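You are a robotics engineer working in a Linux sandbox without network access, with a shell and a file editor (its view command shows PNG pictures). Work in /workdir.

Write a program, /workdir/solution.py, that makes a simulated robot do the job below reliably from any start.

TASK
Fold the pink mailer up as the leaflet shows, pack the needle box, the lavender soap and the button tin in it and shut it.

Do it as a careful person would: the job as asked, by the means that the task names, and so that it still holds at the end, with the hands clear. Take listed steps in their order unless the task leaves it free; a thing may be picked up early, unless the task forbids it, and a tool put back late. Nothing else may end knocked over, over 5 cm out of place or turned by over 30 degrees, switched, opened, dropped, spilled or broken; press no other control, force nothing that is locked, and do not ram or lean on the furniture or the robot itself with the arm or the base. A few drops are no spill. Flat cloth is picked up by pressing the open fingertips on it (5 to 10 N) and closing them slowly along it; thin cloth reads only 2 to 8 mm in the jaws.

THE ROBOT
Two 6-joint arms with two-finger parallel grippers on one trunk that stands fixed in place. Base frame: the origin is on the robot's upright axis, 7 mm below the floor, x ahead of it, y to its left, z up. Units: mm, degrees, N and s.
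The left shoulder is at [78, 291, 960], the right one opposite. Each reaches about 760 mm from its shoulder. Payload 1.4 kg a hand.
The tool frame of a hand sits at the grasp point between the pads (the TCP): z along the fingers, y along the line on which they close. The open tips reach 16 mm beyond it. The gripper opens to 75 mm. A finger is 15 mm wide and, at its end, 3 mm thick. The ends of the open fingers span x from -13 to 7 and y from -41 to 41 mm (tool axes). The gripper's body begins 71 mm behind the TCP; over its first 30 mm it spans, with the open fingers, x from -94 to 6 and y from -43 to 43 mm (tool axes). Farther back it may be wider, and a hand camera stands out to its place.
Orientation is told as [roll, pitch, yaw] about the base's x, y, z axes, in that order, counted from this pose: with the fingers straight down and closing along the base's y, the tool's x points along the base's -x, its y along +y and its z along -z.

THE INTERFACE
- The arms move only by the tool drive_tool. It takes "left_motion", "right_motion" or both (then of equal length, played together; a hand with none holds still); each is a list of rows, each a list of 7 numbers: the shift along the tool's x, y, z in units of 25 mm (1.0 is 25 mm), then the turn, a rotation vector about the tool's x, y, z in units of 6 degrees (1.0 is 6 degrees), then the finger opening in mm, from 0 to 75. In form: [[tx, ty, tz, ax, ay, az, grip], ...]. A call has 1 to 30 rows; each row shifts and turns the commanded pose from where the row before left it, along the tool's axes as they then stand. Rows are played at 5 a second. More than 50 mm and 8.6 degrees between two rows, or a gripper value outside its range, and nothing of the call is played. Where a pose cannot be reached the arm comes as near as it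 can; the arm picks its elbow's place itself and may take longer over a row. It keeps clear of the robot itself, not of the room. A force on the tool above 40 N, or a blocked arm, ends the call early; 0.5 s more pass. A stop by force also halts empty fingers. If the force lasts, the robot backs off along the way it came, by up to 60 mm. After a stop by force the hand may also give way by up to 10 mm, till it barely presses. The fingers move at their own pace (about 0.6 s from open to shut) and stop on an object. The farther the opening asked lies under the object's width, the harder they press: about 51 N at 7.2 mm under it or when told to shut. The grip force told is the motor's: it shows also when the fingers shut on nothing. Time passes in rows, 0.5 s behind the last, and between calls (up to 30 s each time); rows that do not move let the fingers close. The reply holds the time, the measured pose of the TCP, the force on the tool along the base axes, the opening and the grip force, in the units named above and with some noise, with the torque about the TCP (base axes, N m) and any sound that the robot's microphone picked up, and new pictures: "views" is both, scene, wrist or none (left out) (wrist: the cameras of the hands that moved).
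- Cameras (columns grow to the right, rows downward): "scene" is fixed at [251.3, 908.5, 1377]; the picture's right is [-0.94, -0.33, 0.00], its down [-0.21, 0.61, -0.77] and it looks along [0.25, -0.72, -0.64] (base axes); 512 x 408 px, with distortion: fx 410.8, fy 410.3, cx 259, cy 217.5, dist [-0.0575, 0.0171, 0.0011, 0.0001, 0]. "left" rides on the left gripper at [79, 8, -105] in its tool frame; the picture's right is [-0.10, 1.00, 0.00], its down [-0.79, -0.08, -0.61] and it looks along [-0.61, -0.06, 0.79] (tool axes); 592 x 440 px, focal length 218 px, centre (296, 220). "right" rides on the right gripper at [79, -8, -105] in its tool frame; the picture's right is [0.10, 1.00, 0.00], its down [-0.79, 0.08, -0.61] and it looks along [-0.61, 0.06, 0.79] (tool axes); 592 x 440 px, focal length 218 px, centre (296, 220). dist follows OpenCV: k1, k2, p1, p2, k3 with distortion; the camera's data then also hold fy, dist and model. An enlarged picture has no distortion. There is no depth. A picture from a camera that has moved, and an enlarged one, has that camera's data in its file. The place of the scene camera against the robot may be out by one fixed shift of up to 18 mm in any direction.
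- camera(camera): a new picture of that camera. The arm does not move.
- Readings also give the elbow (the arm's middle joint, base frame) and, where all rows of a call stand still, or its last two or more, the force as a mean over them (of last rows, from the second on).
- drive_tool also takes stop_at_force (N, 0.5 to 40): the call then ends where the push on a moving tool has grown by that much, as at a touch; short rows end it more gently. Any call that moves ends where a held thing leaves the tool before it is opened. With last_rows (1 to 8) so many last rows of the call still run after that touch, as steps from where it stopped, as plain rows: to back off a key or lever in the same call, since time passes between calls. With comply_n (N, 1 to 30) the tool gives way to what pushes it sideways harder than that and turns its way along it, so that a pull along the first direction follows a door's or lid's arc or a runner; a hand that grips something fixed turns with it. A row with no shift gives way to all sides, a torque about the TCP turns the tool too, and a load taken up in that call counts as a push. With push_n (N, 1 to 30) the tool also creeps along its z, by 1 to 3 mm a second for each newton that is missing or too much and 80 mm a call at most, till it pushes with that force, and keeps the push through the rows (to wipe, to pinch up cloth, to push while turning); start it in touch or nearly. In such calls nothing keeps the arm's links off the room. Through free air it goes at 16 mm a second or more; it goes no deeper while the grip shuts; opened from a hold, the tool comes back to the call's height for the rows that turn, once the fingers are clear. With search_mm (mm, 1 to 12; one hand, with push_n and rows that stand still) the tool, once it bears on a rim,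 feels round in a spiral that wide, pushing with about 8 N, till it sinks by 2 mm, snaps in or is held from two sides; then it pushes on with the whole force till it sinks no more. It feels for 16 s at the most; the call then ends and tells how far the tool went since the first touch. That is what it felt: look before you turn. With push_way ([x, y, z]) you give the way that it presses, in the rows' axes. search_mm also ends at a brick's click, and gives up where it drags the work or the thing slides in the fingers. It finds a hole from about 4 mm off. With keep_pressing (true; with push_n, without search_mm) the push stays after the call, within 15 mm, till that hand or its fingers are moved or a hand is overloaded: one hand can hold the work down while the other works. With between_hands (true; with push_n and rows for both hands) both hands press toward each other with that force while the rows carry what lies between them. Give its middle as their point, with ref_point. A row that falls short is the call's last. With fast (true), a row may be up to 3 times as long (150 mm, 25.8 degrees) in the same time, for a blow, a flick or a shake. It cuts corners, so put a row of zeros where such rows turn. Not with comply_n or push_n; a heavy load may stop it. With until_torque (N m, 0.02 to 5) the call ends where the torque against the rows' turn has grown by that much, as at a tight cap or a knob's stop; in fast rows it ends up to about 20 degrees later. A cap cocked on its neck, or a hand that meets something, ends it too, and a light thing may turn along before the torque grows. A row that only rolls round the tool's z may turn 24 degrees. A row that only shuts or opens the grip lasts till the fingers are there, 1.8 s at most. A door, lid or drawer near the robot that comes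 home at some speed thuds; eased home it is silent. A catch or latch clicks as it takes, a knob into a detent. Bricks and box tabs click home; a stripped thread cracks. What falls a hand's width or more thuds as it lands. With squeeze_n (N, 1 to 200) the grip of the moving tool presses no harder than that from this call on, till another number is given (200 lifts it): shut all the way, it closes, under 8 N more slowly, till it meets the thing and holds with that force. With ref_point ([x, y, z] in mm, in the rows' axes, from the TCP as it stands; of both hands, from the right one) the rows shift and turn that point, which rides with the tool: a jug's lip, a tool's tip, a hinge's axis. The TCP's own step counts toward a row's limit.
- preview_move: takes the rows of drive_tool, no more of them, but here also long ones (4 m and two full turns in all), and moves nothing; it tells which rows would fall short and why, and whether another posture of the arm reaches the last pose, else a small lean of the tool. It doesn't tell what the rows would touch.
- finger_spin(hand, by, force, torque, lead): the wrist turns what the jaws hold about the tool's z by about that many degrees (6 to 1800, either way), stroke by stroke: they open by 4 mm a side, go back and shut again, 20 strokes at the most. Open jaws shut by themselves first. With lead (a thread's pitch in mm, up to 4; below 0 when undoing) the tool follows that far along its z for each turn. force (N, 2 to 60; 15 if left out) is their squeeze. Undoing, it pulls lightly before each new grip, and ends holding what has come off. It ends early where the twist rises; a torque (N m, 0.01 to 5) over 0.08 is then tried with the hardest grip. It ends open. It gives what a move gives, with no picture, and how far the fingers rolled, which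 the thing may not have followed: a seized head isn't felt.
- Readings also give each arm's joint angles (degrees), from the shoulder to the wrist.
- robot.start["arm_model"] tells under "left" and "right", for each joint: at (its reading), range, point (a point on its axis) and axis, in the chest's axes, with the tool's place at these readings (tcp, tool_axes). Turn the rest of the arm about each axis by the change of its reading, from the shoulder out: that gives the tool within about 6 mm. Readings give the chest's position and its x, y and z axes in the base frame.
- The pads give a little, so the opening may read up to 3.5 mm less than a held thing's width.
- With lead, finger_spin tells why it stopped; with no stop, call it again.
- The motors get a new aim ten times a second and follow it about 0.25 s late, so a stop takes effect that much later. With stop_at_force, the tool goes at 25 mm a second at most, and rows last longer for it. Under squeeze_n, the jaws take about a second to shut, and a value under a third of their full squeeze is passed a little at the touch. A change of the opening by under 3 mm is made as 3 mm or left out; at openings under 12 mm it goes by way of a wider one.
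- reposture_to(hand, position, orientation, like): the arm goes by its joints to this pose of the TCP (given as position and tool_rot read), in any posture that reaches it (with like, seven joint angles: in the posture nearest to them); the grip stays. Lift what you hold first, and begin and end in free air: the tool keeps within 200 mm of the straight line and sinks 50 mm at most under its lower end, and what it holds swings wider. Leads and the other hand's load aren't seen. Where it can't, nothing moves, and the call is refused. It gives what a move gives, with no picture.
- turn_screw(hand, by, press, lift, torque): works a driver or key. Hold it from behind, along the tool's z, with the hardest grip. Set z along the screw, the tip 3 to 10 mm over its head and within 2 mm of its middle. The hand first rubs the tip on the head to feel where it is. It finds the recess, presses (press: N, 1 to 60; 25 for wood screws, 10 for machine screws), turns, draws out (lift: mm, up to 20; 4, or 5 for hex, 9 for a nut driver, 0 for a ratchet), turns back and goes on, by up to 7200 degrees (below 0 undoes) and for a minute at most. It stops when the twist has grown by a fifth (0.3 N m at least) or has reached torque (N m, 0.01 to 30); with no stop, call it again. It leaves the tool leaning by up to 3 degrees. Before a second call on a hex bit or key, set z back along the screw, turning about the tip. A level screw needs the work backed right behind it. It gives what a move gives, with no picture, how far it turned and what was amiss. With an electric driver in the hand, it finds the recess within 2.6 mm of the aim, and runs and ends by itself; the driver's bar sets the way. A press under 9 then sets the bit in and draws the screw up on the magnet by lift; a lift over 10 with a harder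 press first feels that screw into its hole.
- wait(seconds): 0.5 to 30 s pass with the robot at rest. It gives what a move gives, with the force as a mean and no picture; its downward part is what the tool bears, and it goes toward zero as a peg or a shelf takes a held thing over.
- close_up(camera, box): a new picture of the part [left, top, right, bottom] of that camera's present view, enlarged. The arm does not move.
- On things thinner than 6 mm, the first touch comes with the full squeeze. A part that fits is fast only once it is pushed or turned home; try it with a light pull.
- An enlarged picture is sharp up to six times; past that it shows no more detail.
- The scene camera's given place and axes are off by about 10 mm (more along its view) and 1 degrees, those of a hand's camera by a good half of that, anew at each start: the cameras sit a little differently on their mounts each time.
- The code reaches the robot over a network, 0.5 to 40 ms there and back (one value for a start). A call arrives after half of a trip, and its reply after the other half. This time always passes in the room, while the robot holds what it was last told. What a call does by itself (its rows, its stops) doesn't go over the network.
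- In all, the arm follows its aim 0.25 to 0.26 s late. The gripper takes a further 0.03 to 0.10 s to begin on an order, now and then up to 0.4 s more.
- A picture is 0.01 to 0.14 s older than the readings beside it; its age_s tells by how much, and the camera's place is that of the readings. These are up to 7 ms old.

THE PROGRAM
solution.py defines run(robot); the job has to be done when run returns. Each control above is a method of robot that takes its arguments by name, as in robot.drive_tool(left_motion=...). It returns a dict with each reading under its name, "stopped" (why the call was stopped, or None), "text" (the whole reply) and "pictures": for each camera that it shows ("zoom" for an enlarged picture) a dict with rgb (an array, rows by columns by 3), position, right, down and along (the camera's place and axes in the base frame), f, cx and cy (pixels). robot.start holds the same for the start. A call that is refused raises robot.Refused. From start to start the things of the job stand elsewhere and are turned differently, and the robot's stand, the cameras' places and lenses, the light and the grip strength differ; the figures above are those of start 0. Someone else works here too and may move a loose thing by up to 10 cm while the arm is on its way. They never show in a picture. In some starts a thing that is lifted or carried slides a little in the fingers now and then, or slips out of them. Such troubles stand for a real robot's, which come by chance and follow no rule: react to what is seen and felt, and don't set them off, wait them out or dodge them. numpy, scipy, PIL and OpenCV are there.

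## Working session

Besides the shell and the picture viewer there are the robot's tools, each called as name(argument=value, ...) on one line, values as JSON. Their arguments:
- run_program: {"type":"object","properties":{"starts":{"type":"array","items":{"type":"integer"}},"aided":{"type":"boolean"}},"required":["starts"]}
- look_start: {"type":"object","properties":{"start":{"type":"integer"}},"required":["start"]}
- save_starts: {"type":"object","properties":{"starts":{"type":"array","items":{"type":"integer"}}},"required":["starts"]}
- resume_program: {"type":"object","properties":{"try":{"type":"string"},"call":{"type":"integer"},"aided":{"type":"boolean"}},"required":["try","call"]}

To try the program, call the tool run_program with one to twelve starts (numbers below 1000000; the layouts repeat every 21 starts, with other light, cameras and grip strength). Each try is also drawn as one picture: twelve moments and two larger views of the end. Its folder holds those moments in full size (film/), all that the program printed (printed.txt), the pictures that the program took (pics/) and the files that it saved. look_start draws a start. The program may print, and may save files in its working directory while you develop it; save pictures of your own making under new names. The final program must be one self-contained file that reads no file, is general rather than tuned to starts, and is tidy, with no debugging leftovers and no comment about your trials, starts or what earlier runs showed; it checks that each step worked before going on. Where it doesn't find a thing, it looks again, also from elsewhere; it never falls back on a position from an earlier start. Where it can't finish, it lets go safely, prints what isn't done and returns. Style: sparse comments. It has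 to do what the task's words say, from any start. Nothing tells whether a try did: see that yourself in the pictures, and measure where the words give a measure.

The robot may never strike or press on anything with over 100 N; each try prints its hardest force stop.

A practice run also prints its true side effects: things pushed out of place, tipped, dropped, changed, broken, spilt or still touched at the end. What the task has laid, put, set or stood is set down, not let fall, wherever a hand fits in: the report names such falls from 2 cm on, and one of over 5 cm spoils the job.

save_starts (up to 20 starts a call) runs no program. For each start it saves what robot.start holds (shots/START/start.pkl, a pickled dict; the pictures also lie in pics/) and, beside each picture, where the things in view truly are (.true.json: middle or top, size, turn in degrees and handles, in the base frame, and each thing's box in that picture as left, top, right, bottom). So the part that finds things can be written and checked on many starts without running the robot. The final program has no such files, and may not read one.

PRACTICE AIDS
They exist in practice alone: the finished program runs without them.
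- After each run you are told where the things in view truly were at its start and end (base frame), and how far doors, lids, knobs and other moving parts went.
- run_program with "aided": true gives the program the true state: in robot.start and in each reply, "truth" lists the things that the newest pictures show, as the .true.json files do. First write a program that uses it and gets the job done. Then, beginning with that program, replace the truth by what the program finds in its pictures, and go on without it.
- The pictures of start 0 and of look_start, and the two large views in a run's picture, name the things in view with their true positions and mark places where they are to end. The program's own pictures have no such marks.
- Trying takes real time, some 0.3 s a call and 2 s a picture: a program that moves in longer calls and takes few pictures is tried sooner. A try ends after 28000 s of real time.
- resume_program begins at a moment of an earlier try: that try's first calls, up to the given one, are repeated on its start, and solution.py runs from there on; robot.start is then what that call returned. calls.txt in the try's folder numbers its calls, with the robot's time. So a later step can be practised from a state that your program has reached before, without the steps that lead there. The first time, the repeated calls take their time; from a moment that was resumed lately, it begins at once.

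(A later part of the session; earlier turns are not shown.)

resume_program(try="104_start13", call=399, aided=true)

```text
start 13: the program ran to its end; ended at 1268 s after 103 calls; force stops 0; side effects: none; picture: runs/109_start13/film.png
truly, at the start (base frame, mm): pink mailer middle [427.0, 121.0, 751.0], turned -63.0 degrees; needle box middle [382.0, -280.0, 765.0], turned 104.0 degrees; pink mailer inside top [430.0, 123.0, 752.0], turned -63.0 degrees; lavender soap middle [289.0, -296.0, 766.0], turned 95.0 degrees; button tin middle [476.0, -264.0, 766.0], turned 100.0 degrees; narrow cream board middle [382.0, -280.0, 753.0], turned 100.0 degrees; pink mailer front wall middle [344.0, 79.0, 751.0], turned to 0.0 degrees (shut 90.0, open 0.0); pink mailer right front ear middle [398.0, -28.0, 751.0], turned to -0.0 degrees (shut 90.0, open 0.0); pink mailer left front ear middle [291.0, 187.0, 751.0], turned to -0.0 degrees (shut 90.0, open 0.0); pink mailer right outer wall middle [487.0, 0.0, 751.0], turned to -0.0 degrees (shut 90.0, open 0.0); pink mailer left outer wall middle [366.0, 241.0, 751.0], turned to -0.0 degrees (shut 90.0, open 0.0); pink mailer right wall top middle [505.0, -36.0, 751.0], turned to 0.0 degrees (shut 90.0, open 0.0); pink mailer right inner wall middle [522.0, -71.0, 751.0], turned to 0.0 degrees (shut 90.0, open 0.0); pink mailer left wall top middle [348.0, 277.0, 751.0], turned to 0.0 degrees (shut 90.0, open 0.0); pink mailer back wall middle [510.0, 162.0, 751.0], turned to -0.0 degrees (shut 90.0, open 0.0); pink mailer left inner wall middle [331.0, 312.0, 751.0], turned to 0.0 degrees (shut 90.0, open 0.0)
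truly, at the end (base frame, mm): pink mailer middle [392.0, 67.0, 751.0], turned -86.0 degrees; needle box middle [382.0, -280.0, 765.0], turned 104.0 degrees; pink mailer inside top [396.0, 67.0, 752.0], turned -86.0 degrees; lavender soap middle [289.0, -296.0, 766.0], turned 95.0 degrees; button tin middle [476.0, -264.0, 766.0], turned 100.0 degrees; pink mailer left lid wing middle [474.0, 188.0, 866.0], turned to 1.2 degrees (shut 90.0, open 0.0); pink mailer right wall top middle [399.0, -28.0, 824.0], turned to 81.5 degrees (shut 90.0, open 0.0); pink mailer left wall top middle [384.0, 162.0, 824.0], turned to 89.8 degrees (shut 90.0, open 0.0); pink mailer right lid wing middle [492.0, -40.0, 866.0], turned to 0.6 degrees (shut 90.0, open 0.0); pink mailer right front ear middle [367.0, -30.0, 786.0], turned to 89.5 degrees (shut 90.0, open 0.0); pink mailer right outer wall middle [399.0, -31.0, 787.0], turned to 89.7 degrees (shut 90.0, open 0.0); pink mailer right inner wall middle [399.0, -24.0, 789.0], turned to 97.8 degrees (shut 90.0, open 0.0); pink mailer left outer wall middle [384.0, 165.0, 787.0], turned to 89.6 degrees (shut 90.0, open 0.0); pink mailer left inner wall middle [385.0, 158.0, 788.0], turned to 89.7 degrees (shut 90.0, open 0.0); pink mailer lid middle [484.0, 74.0, 866.0], turned to -38.4 degrees (shut 90.0, open 0.0); pink mailer tuck flap middle [540.0, 78.0, 934.0], turned to -1.2 degrees (shut 90.0, open 0.0)
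truly, parts that move: pink mailer front wall turns from 90 (shut) to 0 (open) degrees: 0 at the start, 0 to 92.4 on the way, 89.3 at the end; pink mailer right front ear turns from 90 (shut) to 0 (open) degrees: -0 at the start, -0 to 90 on the way, 89.5 at the end; pink mailer left front ear turns from 90 (shut) to 0 (open) degrees: -0 at the start, -0 to 90 on the way, 89.5 at the end; pink mailer right outer wall turns from 90 (shut) to 0 (open) degrees: -0 at the start, -0 to 90.4 on the way, 89.7 at the end; pink mailer left outer wall turns from 90 (shut) to 0 (open) degrees: -0 at the start, -0 to 90.3 on the way, 89.6 at the end; pink mailer right wall top turns from 90 (shut) to 0 (open) degrees: 0 at the start, 0 to 81.7 on the way, 81.5 at the end; pink mailer right inner wall turns from 90 (shut) to 0 (open) degrees: 0 at the start, 0 to 140.2 on the way, 97.8 at the end; pink mailer left wall top turns from 90 (shut) to 0 (open) degrees: 0 at the start, 0 to 89.8 on the way, 89.8 at the end
== 502 [392, 67, 751] y-86 fe-=90 be-=90 o-=90 t-=90 i-=90 ~ tuck=8(-1)
DONE
```

```bash
cd /workdir; cat runs/109_start13/log.txt
```

```text
plan 14 right 404 .down r 77.2,19.6,62.6 e -1,-5,3 F 4,-4,4 w47.4 | 388,74 -88  | f 91.6 b 68.2 oti 90.3 12.5 97.6
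406 .ease l -99.9,-28.7,42.1 e -5,-7,-5 F -1,4,3 w2.6 | 388,72 -87  | f 87.9 b 68.2 oti 89.9 12.4 104.6
410 .down r 75.8,23.0,53.4 e -4,-2,3 F 5,-4,2 w38.9 | 388,77 -86  | f ? b 91.4 oti 87.9 9.8 123.1
412 .down r 78.7,25.8,45.3 e -4,1,7 F 1,-2,6 w32.6 | 388,77 -86  | f ? b 91.3 oti 89.7 9.8 134.4
414 .down r 81.4,26.4,32.4 e -2,1,5 F -2,1,3 w32.6 | 388,77 -86  | f ? b 91.3 oti 90.3 10.8 140.2
416 .down r 90.6,24.8,18.8 e -4,-1,6 F 2,0,12 w11.1 | 388,77 -86  | f ? b 91.2 oti 90.4 52.6 124.6
419 .ease l -100.5,19.0,40.1 e -5,-3,-7 F -3,-4,1 w2.6 | 388,77 -86  | f ? b 86.7 oti 89.5 72.6 100.9
421 .shut r 92.4,25.9,21.4 e 3,0,-2 F 1,-0,0 w9.2 | 387,75 -86  | f ? b 86.1 oti 90.0 67.9 112.1
   ## 28 heard: click, click
428 .p34 r 97.4,18.3,7.4 e 2,-8,-5 F -2,-4,35 w9.2 | 385,75 -85  | f ? b 85.8 oti 89.7 80.4 99.9
430 .end r 91.2,26.0,17.2 e -4,0,5 F 0,-3,16 w17.0 | 386,73 -84  | f ? b 85.8 oti 89.7 81.5 98.6
== 437 [386, 72, 751] y-84 lid=-38 fe-=82 be-=81 fe+=90 be+=90 o+=90 t+=82 i+=98
plan 9 left == 451 front=88 ~ tuck=4(-1)
plan 2 left == 470 [386, 71, 751] y-84 fe-=84 t-=3 i-=52 ~ fe-=79(84)
plan 17 left 476 .down l -76.4,23.0,58.9 e 1,-2,-1 F -3,-2,2 w46.6 | 391,67 -86  | f 88.0 b ? oti 90.1 11.4 104.1
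478 .down l -76.6,23.5,50.2 e 3,-1,-1 F -5,-3,5 w38.1 | 391,67 -86  | f 88.0 b ? oti 90.3 11.8 122.3
480 .down l -80.8,24.3,38.2 e 2,-1,-0 F 0,-1,6 w31.8 | 391,67 -86  | f 88.0 b ? oti 90.3 10.8 137.6
482 .down l -83.0,24.1,27.3 e 0,-1,0 F -1,-1,6 w32.6 | 391,67 -86  | f 88.0 b ? oti 90.3 13.6 139.1
   ## STOP 84 stopped in row 4 (left hand): the held thing left the tool; the commanded pose is now the measured one
485 .down l -92.6,23.1,19.7 e 2,-7,3 F -7,-5,25 w9.2 | 392,67 -86  | f 88.0 b ? oti 90.3 74.6 105.6
   ## 87 heard: click, click
488 .shut l -92.5,18.5,20.2 e -0,-5,-4 F 1,3,0 w9.6 | 392,67 -86  | f 89.1 b ? oti 89.7 87.0 93.4
490 .p24 l -96.1,16.6,14.9 e -1,-14,-2 F -2,-14,35 w9.2 | 392,67 -86  | f 89.2 b ? oti 89.7 89.8 90.5
493 .end l -90.5,18.8,17.6 e 4,-11,1 F -1,-12,28 w17.4 | 392,67 -86  | f 89.2 b ? oti 89.6 89.8 89.7
== 502 [392, 67, 751] y-86 fe-=90 be-=90 o-=90 t-=90 i-=90 ~ tuck=8(-1)
DONE
```

```bash
cd /workdir && sed -n 85,145p src/10_base.py; head -c 1500 runs/109_start13/calls.txt
```

```text
# ---------------------------------------------------------------- kinematics

SHOULDER = {'left': vec(60, 300, 960), 'right': vec(60, -300, 960)}
UPPER_ARM, FOREARM, WRIST = 264.0, np.hypot(60, 245), 74.0
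TIP = vec(-2, 0, 16)
WRIST_TO_TIP = vec(44, 0, 166.5) + TIP
JOINT_LOW = vec(-148, -88, 2, -88, -88, -118)
JOINT_HIGH = vec(148, 118, 175, 88, 88, 118)
LINK_WEIGHTS = vec(0, 31, 9, 4, 4.1, 0)


def chain(side, q):
    """The fingertips' place, the tool's axes and each joint's (point, axis), for one posture or many."""
    q = np.moveaxis(q, -1, 0)
    axes = spin(Z, q[0])
    point = SHOULDER[side] + 20 * axes[..., 0]
    joints = [(SHOULDER[side], Z)]
    for angle, link in zip(q[1:4], (UPPER_ARM * Z, vec(-60, 0, 245), WRIST * Z)):
        joints.append((point, axes[..., 1]))
        axes = axes @ spin(Y, angle)
        point = point + axes @ link
    joints.append((point, -axes[..., 0]))
    axes = axes @ spin(-X, q[4]) @ spin(Z, q[5])
    joints.append((point, axes[..., 2]))
    return point + axes @ WRIST_TO_TIP, axes, joints


def solve(side, tip, axes):
    """Joint angles for one pose or many, and the degrees left to the nearest limit (below 0: out of reach)."""
    x, y, z = np.moveaxis(tip - axes @ WRIST_TO_TIP - SHOULDER[side], -1, 0)
    swing = np.arctan2(y, x)
    axes = spin(-Z, np.degrees(swing)) @ axes
    pitch = np.arctan2(axes[..., 0, 2], axes[..., 2, 2]) % (2 * np.pi)
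    r, h = np.hypot(x, y) - 20 - WRIST * np.sin(pitch), z - WRIST * np.cos(pitch)
    stretch = (r * r + h * h - UPPER_ARM ** 2 - FOREARM ** 2) / (2 * UPPER_ARM * FOREARM)
    bend = np.arccos(np.clip(stretch, -1, 1))
    lift = np.arctan2(r, h) - np.arctan2(FOREARM * np.sin(bend), UPPER_ARM + FOREARM * np.cos(bend))
    elbow = bend + np.arctan2(60, 245)
    axes = spin(-Y, np.degrees(pitch)) @ axes
    sway, roll = np.arctan2(axes[..., 1, 2], axes[..., 2, 2]), np.arctan2(-axes[..., 0, 1], axes[..., 0, 0])
    q = np.degrees(np.stack([swing, lift, elbow, pitch - lift - elbow, sway, roll], -1))
    slack = np.degrees(bend) - 12 - 100 * np.maximum(stretch - 1, 0)
    return q, np.minimum(np.minimum(q - JOINT_LOW, JOINT_HIGH - q).min(-1), slack)


def torques(side, q, push, spot=0 * Z):
    """The joints' torques (N m) that press with the fingertips, or with a spot that lies some way from them."""
    tip, axes, joints = chain(side, q)
    tip = tip + axes @ spot
    return np.stack([(np.cross(tip - point, push) * axis).sum(-1) for point, axis in joints], -1) / 1000


def own_weight(side, q):
    """The joints' torques (N m) that bear the arm."""
    _, axes, joints = chain(side, q)
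    points, ways = np.array(joints).transpose(1, 0, 2)
    links = np.array([0 * Z, *np.diff(points[1:5], axis=0), 100 * axes[:, 2], 0 * Z]) * LINK_WEIGHTS[:, None]
    return (np.cross(np.cumsum(links[::-1], 0)[::-1], Z) * ways).sum(1) / 1000


1 0.0 s camera
2 0.1 s camera
3 0.1 s camera
4 5.9 s drive_tool
5 5.9 s camera
6 6.0 s camera
7 10.6 s drive_tool
8 10.7 s camera
9 15.8 s drive_tool
10 15.8 s camera
11 22.4 s drive_tool
12 27.8 s drive_tool
13 27.8 s camera
14 33.0 s drive_tool
15 33.0 s camera
16 37.4 s drive_tool
17 43.6 s drive_tool
18 43.7 s camera
19 47.2 s drive_tool
20 47.2 s camera
21 52.2 s drive_tool
22 52.2 s camera
23 58.0 s drive_tool
24 58.0 s camera
25 62.2 s drive_tool
26 68.2 s drive_tool
27 68.3 s camera
28 74.8 s drive_tool
29 78.6 s drive_tool
30 78.6 s camera
31 84.6 s drive_tool
32 84.6 s camera
33 89.3 s drive_tool
34 100.0 s drive_tool
35 100.8 s drive_tool
36 105.3 s drive_tool
37 106.5 s drive_tool
38 108.0 s drive_tool
39 112.0 s drive_tool
40 115.9 s drive_tool
41 116.0 s camera
42 116.0 s camera
43 116.0 s close_up
44 119.0 s drive_tool
45 122.4 s drive_tool
46 122.4 s camera
47 128.8 s drive_tool
48 128.8 s camera
49 133.4 s drive_tool
50 133.4 s camera
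51 138.8 s drive_tool
52 138.8 s camera
53 143.6 s drive_tool
54 143.6 s camera
55 148.2 s drive_tool
56 148.2 s camera
57 154.6 s drive_tool
58 154.6 s camera
59 160.4 s drive_tool
60 160.4 s camera
61 164.2 s drive_tool
62 164.2 s camera
63 167.9 s drive_tool
64 168.0 s camera
65 172.9 s drive_tool
66 179.6 s drive_tool
67 182.2 s drive_tool
68 182.2 s camera
69 188.6 s drive_tool
70 188.6 s camera
71 193.4 s drive_tool
72 193.4 s camera
73 197.2 s drive_tool
74 197.2 s camera
75 199.9 s drive_tool
76 200.0 s camera
77 204.5 s
```

```bash
cd /workdir; cat >> exp/dbg.py <<'E'
def wrenches():
    t=Rig.take
    def take(rig,r):
        t(rig,r)
        with open('wrench.pkl','ab') as o: pickle.dump((rig.robot.n+getattr(rig,'n0',0),r['stopped'],{a.side:dict(q=a.q,cmd=solve(a.side,*a.command)[0],F=a.felt,T=r[a.side+'_ft_torque'],unsure=a.unsure,sag=a.sag,push=a.push) for a in rig.arms},r['text'] if r['stopped'] else ''),o)
    Rig.take=take
E
python3 - <<'E'
exec(open('exp/ed.py').read())
sub('src/70_job.py',"((90, 14, 130), 36, 0, 50, 38, 4),\n                ((90, 20, 130), 50, 0, 56, 38, 3))]","((90, 13, 121), 36, 0, 56, 38, 4),\n                ((90, 15, 123), 50, 0, 68, 38, 3))]")
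sub('src/70_job.py',"""                self.go_down(arm, dict(palm, push=-11 * Z), squeeze=25)
""","""                self.go_down(arm, dict(palm, push=-18 * Z, grip=arm.grip))
""")
sub('src/70_job.py',"dict(push=-20 * Z, spot=PALM_EDGE, rows=4), dict(grip=17, rows=5))\n","dict(push=-20 * Z, spot=PALM_EDGE, rows=4), dict(grip=17, rows=7), squeeze_n=25)\n                self.note(arm, '.17')  # DEBUG\n")
E
cat > exp/cur.py <<'E'
@logged
def run(robot):
    H=resume(robot,'104_start13/399');precise(1);loud('roll_side');wrenches()
    H.roll_side(1);H.start_side(-1);H.raise_side(-1);precise(-1);H.roll_side(-1)
E
./build.sh exp/cur.py
```

```text
(no output)
```

resume_program(try="104_start13", call=399, aided=true)

```text
start 13: the program ran to its end; ended at 1342 s after 148 calls; force stops 1, the hardest at 47 N; side effects: swap box is still touched; picture: runs/110_start13/film.png
truly, at the start (base frame, mm): pink mailer middle [427.0, 121.0, 751.0], turned -63.0 degrees; needle box middle [382.0, -280.0, 765.0], turned 104.0 degrees; pink mailer inside top [430.0, 123.0, 752.0], turned -63.0 degrees; lavender soap middle [289.0, -296.0, 766.0], turned 95.0 degrees; button tin middle [476.0, -264.0, 766.0], turned 100.0 degrees; narrow cream board middle [382.0, -280.0, 753.0], turned 100.0 degrees; pink mailer front wall middle [344.0, 79.0, 751.0], turned to 0.0 degrees (shut 90.0, open 0.0); pink mailer right front ear middle [398.0, -28.0, 751.0], turned to -0.0 degrees (shut 90.0, open 0.0); pink mailer left front ear middle [291.0, 187.0, 751.0], turned to -0.0 degrees (shut 90.0, open 0.0); pink mailer right outer wall middle [487.0, 0.0, 751.0], turned to -0.0 degrees (shut 90.0, open 0.0); pink mailer left outer wall middle [366.0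, 241.0, 751.0], turned to -0.0 degrees (shut 90.0, open 0.0); pink mailer right wall top middle [505.0, -36.0, 751.0], turned to 0.0 degrees (shut 90.0, open 0.0); pink mailer right inner wall middle [522.0, -71.0, 751.0], turned to 0.0 degrees (shut 90.0, open 0.0); pink mailer left wall top middle [348.0, 277.0, 751.0], turned to 0.0 degrees (shut 90.0, open 0.0); pink mailer back wall middle [510.0, 162.0, 751.0], turned to -0.0 degrees (shut 90.0, open 0.0); pink mailer left inner wall middle [331.0, 312.0, 751.0], turned to 0.0 degrees (shut 90.0, open 0.0)
truly, at the end (base frame, mm): pink mailer middle [408.0, 18.0, 751.0], turned -80.0 degrees; needle box middle [382.0, -280.0, 765.0], turned 104.0 degrees; pink mailer inside top [412.0, 19.0, 752.0], turned -80.0 degrees; lavender soap middle [289.0, -296.0, 766.0], turned 95.0 degrees; button tin middle [476.0, -264.0, 766.0], turned 100.0 degrees; pink mailer front wall middle [352.0, 8.0, 787.0], turned to 89.5 degrees (shut 90.0, open 0.0); pink mailer right inner wall middle [424.0, -72.0, 789.0], turned to 99.2 degrees (shut 90.0, open 0.0); pink mailer left inner wall middle [375.0, 200.0, 797.0], turned to 69.1 degrees (shut 90.0, open 0.0); pink mailer back wall middle [465.0, 28.0, 787.0], turned to 87.6 degrees (shut 90.0, open 0.0); pink mailer right outer wall middle [425.0, -79.0, 787.0], turned to 89.7 degrees (shut 90.0, open 0.0); pink mailer right front ear middle [394.0, -81.0, 786.0], turned to 89.5 degrees (shut 90.0, open 0.0); pink mailer right back ear middle [457.0, -70.0, 787.0], turned to 89.5 degrees (shut 90.0, open 0.0); pink mailer right wall top middle [425.0, -76.0, 824.0], turned to 80.1 degrees (shut 90.0, open 0.0); pink mailer left wall top middle [377.0, 189.0, 762.0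], turned to 0.9 degrees (shut 90.0, open 0.0); pink mailer left front ear middle [359.0, 109.0, 786.0], turned to 81.8 degrees (shut 90.0, open 0.0); pink mailer left outer wall middle [384.0, 151.0, 756.0], turned to 8.2 degrees (shut 90.0, open 0.0)
truly, parts that move: pink mailer front wall turns from 90 (shut) to 0 (open) degrees: 0 at the start, 0 to 92.4 on the way, 89.5 at the end; pink mailer right front ear turns from 90 (shut) to 0 (open) degrees: -0 at the start, -0 to 90 on the way, 89.5 at the end; pink mailer left front ear turns from 90 (shut) to 0 (open) degrees: -0 at the start, -0 to 118.4 on the way, 81.8 at the end; pink mailer right outer wall turns from 90 (shut) to 0 (open) degrees: -0 at the start, -0 to 90.3 on the way, 89.7 at the end; pink mailer left outer wall turns from 90 (shut) to 0 (open) degrees: -0 at the start, -0.1 to 27.6 on the way, 8.2 at the end; pink mailer right wall top turns from 90 (shut) to 0 (open) degrees: 0 at the start, 0 to 80.9 on the way, 80.1 at the end; pink mailer right inner wall turns from 90 (shut) to 0 (open) degrees: 0 at the start, 0 to 135.4 on the way, 99.2 at the end; pink mailer left wall top turns from 90 (shut) to 0 (open) degrees: 0 at the start, -1 to 12.8 on the way, 0.9 at the end
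   ## STOP 147 stopped in row 2 (left hand): the force on the tool passed its limit at 47 N (the readings are from after the stop); the commanded pose is now the measured one
GAVE UP stopped in row 2 (left hand): the force on the tool passed its limit at 47 N (the readings are from after the stop); the commanded pose is now the measured one
```

```bash
cd /workdir; cat runs/110_start13/log.txt
```

```text
plan 14 right 404 .down r 75.8,20.1,63.6 e -2,-5,4 F 4,-7,5 w48.5 | 387,75 -88  | f 91.7 b 68.2 oti 90.3 11.9 96.0
406 .ease l -99.0,-30.1,41.7 e -4,-8,-5 F -0,4,2 w2.6 | 387,72 -86  | f 88.1 b 68.2 oti 89.8 11.9 104.4
410 .down r 76.5,22.4,53.2 e -3,-3,3 F 4,-4,4 w38.9 | 387,75 -85  | f ? b 91.4 oti 87.7 10.0 123.2
412 .down r 73.4,24.1,43.1 e -4,-1,4 F 2,-1,5 w44.4 | 387,75 -85  | f ? b 91.3 oti 88.4 9.8 126.2
414 .down r 72.6,25.5,31.7 e -2,0,5 F 0,-1,4 w50.7 | 387,75 -85  | f ? b 91.3 oti 88.5 9.8 128.5
416 .down r 79.9,17.1,18.0 e -15,-9,6 F -2,-1,20 w50.3 | 387,75 -85  | f ? b 91.3 oti 89.4 9.6 135.4
418 .17 r 92.6,20.9,15.7 e -2,-5,3 F -1,-2,21 w16.6 | 387,75 -85  | f ? b 91.1 oti 89.7 70.1 105.6
420 .ease l -99.3,18.1,39.5 e -4,-4,-7 F -4,-4,1 w2.6 | 387,75 -85  | f ? b 86.2 oti 89.7 70.3 105.5
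422 .shut r 94.0,21.7,21.2 e 1,1,-1 F -3,4,0 w8.9 | 386,72 -85  | f ? b 85.5 oti 90.1 66.0 113.9
428 .p32 r 98.9,15.7,8.9 e 4,-10,-3 F 1,-10,35 w8.9 | 385,72 -85  | f ? b 85.4 oti 90.3 67.7 112.3
431 .end r 93.0,21.5,17.0 e -2,-4,5 F 1,-6,20 w16.6 | 386,72 -84  | f ? b 85.3 oti 89.7 70.1 106.9
433 .17 r 92.9,21.2,16.2 e -2,-5,4 F 0,-5,23 w16.6 | 386,72 -84  | f ? b 85.3 oti 89.7 70.1 106.9
435 .ease l -97.3,19.1,42.2 e -2,-7,-7 F -3,-5,2 w2.6 | 386,72 -84  | f ? b 82.0 oti 89.7 70.1 106.9
437 .shut r 94.9,20.0,20.9 e 2,-1,-2 F -1,3,-0 w8.9 | 385,71 -85  | f ? b 81.7 oti 90.2 63.3 116.5
443 .p32 r 100.1,14.3,8.5 e 5,-12,-4 F 1,-10,35 w9.2 | 385,71 -85  | f ? b 81.9 oti 90.0 69.3 110.7
446 .end r 93.9,22.3,16.3 e -1,-4,4 F -0,-6,18 w17.0 | 385,70 -84  | f ? b 82.3 oti 89.7 76.6 102.7
   ## 49 heard: click, click
450 .end r 93.9,22.9,16.2 e -1,-3,4 F -0,-6,18 w17.4 | 385,70 -83  | f 91.0 b 87.5 oti 89.7 80.9 99.0
== 457 [395, 50, 751] y-78 front=91 lid=-39 fe-=82 be-=74 fe+=90 be+=90 o+=90 t+=80 i+=99
plan 9 left == 471 i-=35
plan 2 left == 490 i-=38
   best pose None 23 29
plan 29 left 496 .down l -113.0,18.0,41.5 e -35,-7,-18 F -9,-2,4 w48.5 | 408,17 -80  | f 89.8 b 86.8 oti 24.0 10.2 72.0
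498 .down l -113.0,17.2,40.2 e -33,-8,-11 F -11,-2,3 w39.6 | 408,17 -80  | f 89.5 b 86.2 oti 27.6 12.8 79.4
500 .down l -115.1,17.0,29.8 e -37,-8,-10 F -8,1,6 w45.5 | 408,17 -80  | f 89.5 b 87.4 oti 18.9 12.2 87.1
502 .down l -117.7,17.0,13.6 e -43,-8,-13 F -6,1,5 w48.8 | 408,17 -80  | f 89.5 b 87.5 oti 6.6 11.6 98.8
504 .down l -123.6,14.9,5.3 e -29,-11,-7 F -6,-3,26 w50.3 | 408,17 -80  | f 89.5 b 87.5 oti -0.0 5.8 107.8
506 .17 l -132.4,17.6,7.8 e -37,-8,-5 F -3,-1,25 w20.4 | 408,17 -80  | f 89.5 b 87.5 oti -0.0 -0.6 119.8
508 .shut l -140.7,14.9,13.1 e -8,-3,-2 F -1,2,2 w7.0 | 408,17 -80  | f 89.5 b 87.6 oti -0.0 0.0 98.4
514 .p32 l -143.0,9.6,5.6 e -48,-16,-7 F -3,-5,37 w8.1 | 408,17 -80  | f 89.5 b 87.6 oti -0.0 -1.0 111.6
517 .end l -134.2,14.6,9.0 e -39,-11,-3 F -3,-2,21 w18.1 | 408,17 -80  | f 89.5 b 87.6 oti -0.0 -0.8 110.6
519 .17 l -134.3,14.1,8.9 e -39,-12,-4 F -1,-2,26 w18.1 | 408,17 -80  | f 89.5 b 87.6 oti -0.0 -0.8 110.6
521 .shut l -144.3,7.8,9.9 e -10,-6,-6 F 0,3,-0 w3.0 | 408,17 -80  | f 89.5 b 87.6 oti 1.0 2.6 89.1
527 .p32 l -147.3,4.3,2.9 e -52,-22,-9 F -4,-7,36 w3.0 | 408,17 -80  | f 89.5 b 87.6 oti -0.0 -1.0 106.1
530 .end l -147.4,6.7,6.4 e -52,-19,-6 F -4,-7,23 w15.9 | 408,17 -80  | f 89.5 b 87.6 oti -0.1 2.4 93.8
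532 .17 l -147.9,6.4,6.4 e -53,-20,-6 F -3,-5,25 w15.9 | 408,17 -80  | f 89.5 b 87.6 oti -0.1 2.4 93.8
534 .shut l -147.1,-1.8,7.2 e 1,-8,-6 F 4,2,-0 w2.6 | 408,17 -80  | f 89.5 b 87.6 oti 0.4 3.5 86.5
536 .p24 l -147.0,-5.0,1.4 e -52,-31,-11 F -6,-12,33 w2.6 | 408,17 -80  | f 89.5 b 87.6 oti -0.0 0.5 103.7
539 .end l -150.7,-3.3,6.4 e -56,-29,-6 F -6,-9,27 w16.3 | 408,17 -80  | f 89.5 b 87.6 oti -0.0 0.4 93.5
541 .17 l -152.3,-4.2,5.3 e -57,-30,-7 F -5,-8,30 w16.3 | 408,17 -80  | f 89.5 b 87.6 oti -0.0 0.4 93.5
543 .shut l -148.2,-9.5,8.3 e 4,-5,-4 F 2,1,0 w2.2 | 408,18 -80  | f 89.5 b 87.6 oti 1.3 3.7 84.3
545 .p24 l -147.6,-12.3,1.3 e -53,-38,-11 F -4,-13,35 w2.2 | 408,18 -80  | f 89.5 b 87.6 oti -0.1 0.6 104.5
   ## STOP 147 stopped in row 2 (left hand): the force on the tool passed its limit at 47 N (the readings are from after the stop); the commanded pose is now the measured one
GAVE UP stopped in row 2 (left hand): the force on the tool passed its limit at 47 N (the readings are from after the stop); the commanded pose is now the measured one
```

```bash
cd /workdir; cat > exp/wr.py <<'E'
exec(open('/workdir/exp/sim.py').read())
import sys
f=open(f'/workdir/runs/{sys.argv[1]}/wrench.pkl','rb');L=[]
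while 1:
    try: L.append(pickle.load(f))
    except EOFError: break
def res(side,d):
    tip,axes,joints=chain(side,d['q'])
    tau=torques(side,d['q'],-d['F'],-TIP)+np.array([-np.dot(a,d['T']) for _,a in joints])
    return d['cmd']-d['q']-np.degrees(tau/STIFFNESS),d['cmd']-d['q']
for n,stop,A,text in L[int(sys.argv[2]):int(sys.argv[3])]:
    s=sys.argv[4];r,e=res(s,A[s]);print(n,'STOP'*bool(stop),'?'*A[s]['unsure'],r,e,A[s]['F'].round())
print(A[s]['sag'],[n for n,stop,*_ in L if stop])
E
python3 exp/wr.py 110_start13 0 42 right
```

```text
400   [0.6 0.6 1.1 4.5 1.5 0.4] [-0.1  0.6  0.3 -0.1  0.9  1.1] [-5.  0. -0.]
401   [0.7 0.8 1.3 4.9 1.4 0.4] [-0.1  0.6  0.3 -0.1  0.9  1.1] [-5.  0. -1.]
402   [-0.3  0.4  0.6 -4.   1.4  1.7] [-0.2  1.2  1.1 -2.3  0.6  1.1] [ 1. -0.  3.]
403   [ 0.8  1.7  0.2  6.4 -1.1 -0.4] [ 0.6  2.5 -0.7  2.  -2.5 -0.5] [-6. -5.  5.]
405   [ 0.2  1.3 -0.1  4.  -1.2 -0.1] [ 0.5  1.9 -0.5  1.8 -1.1 -0.1] [-3. -3.  3.]
407   [ 0.4  1.3 -0.2  3.7 -0.7 -0.1] [ 0.5  1.9 -0.5  1.9 -1.1 -0.1] [-3. -3.  3.]
408   [ 0.1  1.1 -0.6  1.4 -1.6  0.3] [ 0.4  1.9 -0.4  1.9 -1.  -0. ] [-1. -2.  3.]
409   [ 0.6  1.4 -0.5  5.2 -1.4 -0.1] [ 0.9  2.  -1.2  0.6  0.3  0.4] [-4. -5.  4.]
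411   [ 0.1  0.4  0.1 -2.3 -0.1  1.2] [ 0.4  1.8  0.7 -1.6  2.1  1.8] [-0. -2.  5.]
413   [ 0.2  0.9 -0.1 -1.8  0.5  0.9] [ 0.1  2.1  0.6 -0.3  1.2  1.2] [-1. -0.  4.]
415   [ 0.2  1.2 -0.   2.4 -1.7 -0. ] [-0.5  7.1  3.7  9.8 -1.7 -1.6] [-2.  2. 20.]
417   [ 0.1  0.7 -0.2 -1.  -0.6  1.1] [-0.5  6.6  3.3  5.  -0.9  1.1] [-2.  1. 21.]
419   [ 0.5  0.1 -0.2 -1.  -0.1  1.4] [-0.5  6.6  3.3  4.9 -0.8  1. ] [-4.  1. 23.]
421   [ 0.6 -1.7 -0.7 -4.4 -0.1  2.1] [ 0.5 -1.   0.7  1.9 -1.   0.9] [3. 3. 0.]
423   [ 0.7  0.6 -0.2  2.  -1.   0.4] [-0.5  7.9  2.6  4.8  2.  -0.4] [-10.  -3.  28.]
424   [ 0.5  0.6 -0.7 -0.2 -0.5  0.7] [-0.5  8.5  2.9  5.3  2.  -0.4] [-8. -1. 29.]
425   [ 0.3  1.2 -0.   2.6 -1.3  0.9] [-0.5  9.1  3.1  5.8  2.  -0.2] [-9. -3. 30.]
426   [ 0.2  1.   0.   1.9 -1.6 -0. ] [-0.6  9.6  3.5  6.1  2.4 -0.3] [-10.  -4.  33.]
427   [ 0.8  1.  -0.6  1.2  0.4  0.7] [-0.6 10.2  3.5  6.7  2.6 -0.3] [-10.  -2.  35.]
429   [0.2 0.8 0.2 1.5 0.8 0.6] [-0.7  8.9  4.   5.3  1.9 -0.1] [-6. -1. 31.]
430   [0.  0.3 0.2 1.5 0.7 0.3] [-0.6  5.4  2.3  1.7  1.1 -0.2] [-6. -2. 20.]
432   [0.  0.8 0.1 1.2 1.  0.4] [-0.6  6.7  2.9  3.2  1.4 -0.1] [-5. -0. 23.]
434   [ 0.2  0.5 -0.1  0.3  0.5  0.6] [-0.6  6.7  2.9  3.2  1.3 -0.1] [-6. -0. 23.]
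436   [ 0.1 -1.5 -0.1 -2.7 -0.4  0.8] [ 0.3 -1.1  0.7  1.4 -0.5  0.5] [ 3.  1. -0.]
438   [ 0.5  0.8 -1.  -0.2 -0.   0.9] [-0.6  8.1  2.5  4.3  2.2 -0.7] [-7.  0. 28.]
439   [ 0.1  1.3  0.   3.2 -0.7  0.2] [-0.7  8.5  2.8  4.8  2.5 -0.8] [-9. -3. 28.]
440   [ 0.3  1.  -0.5  1.3  0.2  0.3] [-0.7  9.1  3.1  5.1  2.6 -0.8] [-8. -2. 31.]
441   [ 0.1  1.4 -0.3  3.  -0.6  0.3] [-0.6  9.7  3.2  5.7  2.7 -0.6] [-9. -3. 32.]
442   [ 0.7  1.2 -0.4  2.2  0.5  0.6] [-0.7 10.3  3.5  6.1  2.8 -0.6] [-10.  -2.  35.]
444   [ 0.3  1.  -0.1  1.7 -0.7  0.4] [-0.6  9.   3.7  5.5  2.  -0.4] [-6. -0. 30.]
445   [ 0.3  0.6  0.1  1.5 -0.3  0.3] [-0.5  5.3  2.1  2.2  1.2 -0.3] [-6. -0. 18.]
447   [0.5 0.6 0.3 2.  0.6 0.3] [-0.5  5.2  2.2  2.1  1.2 -0. ] [-7. -0. 19.]
448   [ 0.2  0.7  0.3  1.8 -0.2  0.4] [-0.4  5.2  2.2  2.3  1.   0.2] [-5. -1. 18.]
449   [0.5 0.8 0.3 2.  0.9 0.8] [-0.4  5.2  2.2  2.3  1.   0.2] [-6. -0. 18.]
451   [ 0.4  0.1 -0.4  2.2  1.1  0.6] [ 0.2 -0.6 -0.8  1.6 -0.1  0.3] [-0.  1. -2.]
452   [0.3 0.4 0.1 3.4 0.6 0.7] [ 0.2 -0.6 -0.8  0.9 -0.2  0.3] [-1. -0. -3.]
453   [ 0.2 -1.2  0.  -2.1 -0.2  0.6] [ 0.2 -1.5  0.1 -0.   1.   1. ] [ 1.  1. -1.]
454   [ 0.1 -1.2  0.1 -1.6 -0.5  0.7] [ 0.2 -1.4  0.1 -0.   1.   1. ] [ 1.  0. -1.]
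458   [ 0.5  0.6 -0.1  0.9 -0.3  0.5] [ 0.3  9.2  4.1 -2.1  0.  -0.4] [-1.  0. 27.]
459   [ 0.6  0.4 -0.1  1.2  0.2  0.6] [ 0.3  9.2  4.1 -2.   0.2 -0.4] [-1.  0. 28.]
460   [0.6 0.6 0.1 1.9 0.2 0.7] [ 0.3  9.2  4.1 -2.   0.2 -0.4] [-2.  0. 28.]
461   [ 0.3  0.7  0.   1.1 -0.6  0.1] [ 0.3  9.2  4.1 -2.   0.2 -0.4] [-0. -0. 27.]
[-0.  -0.3 -0.   0.  -0.1  0.1] [546]
```

```bash
cd /workdir && wc -l src/* && cat exp/cur.py
```

```text
   145 src/10_base.py
   172 src/20_arm.py
   221 src/30_model.py
   331 src/40_vision.py
   122 src/42_table.py
   226 src/45_plan.py
    81 src/50_survey.py
   225 src/55_strokes.py
   273 src/60_work.py
   437 src/70_job.py
  2233 total
@logged
def run(robot):
    H=resume(robot,'104_start13/399');precise(1);loud('roll_side');wrenches()
    H.roll_side(1);H.start_side(-1);H.raise_side(-1);precise(-1);H.roll_side(-1)
```

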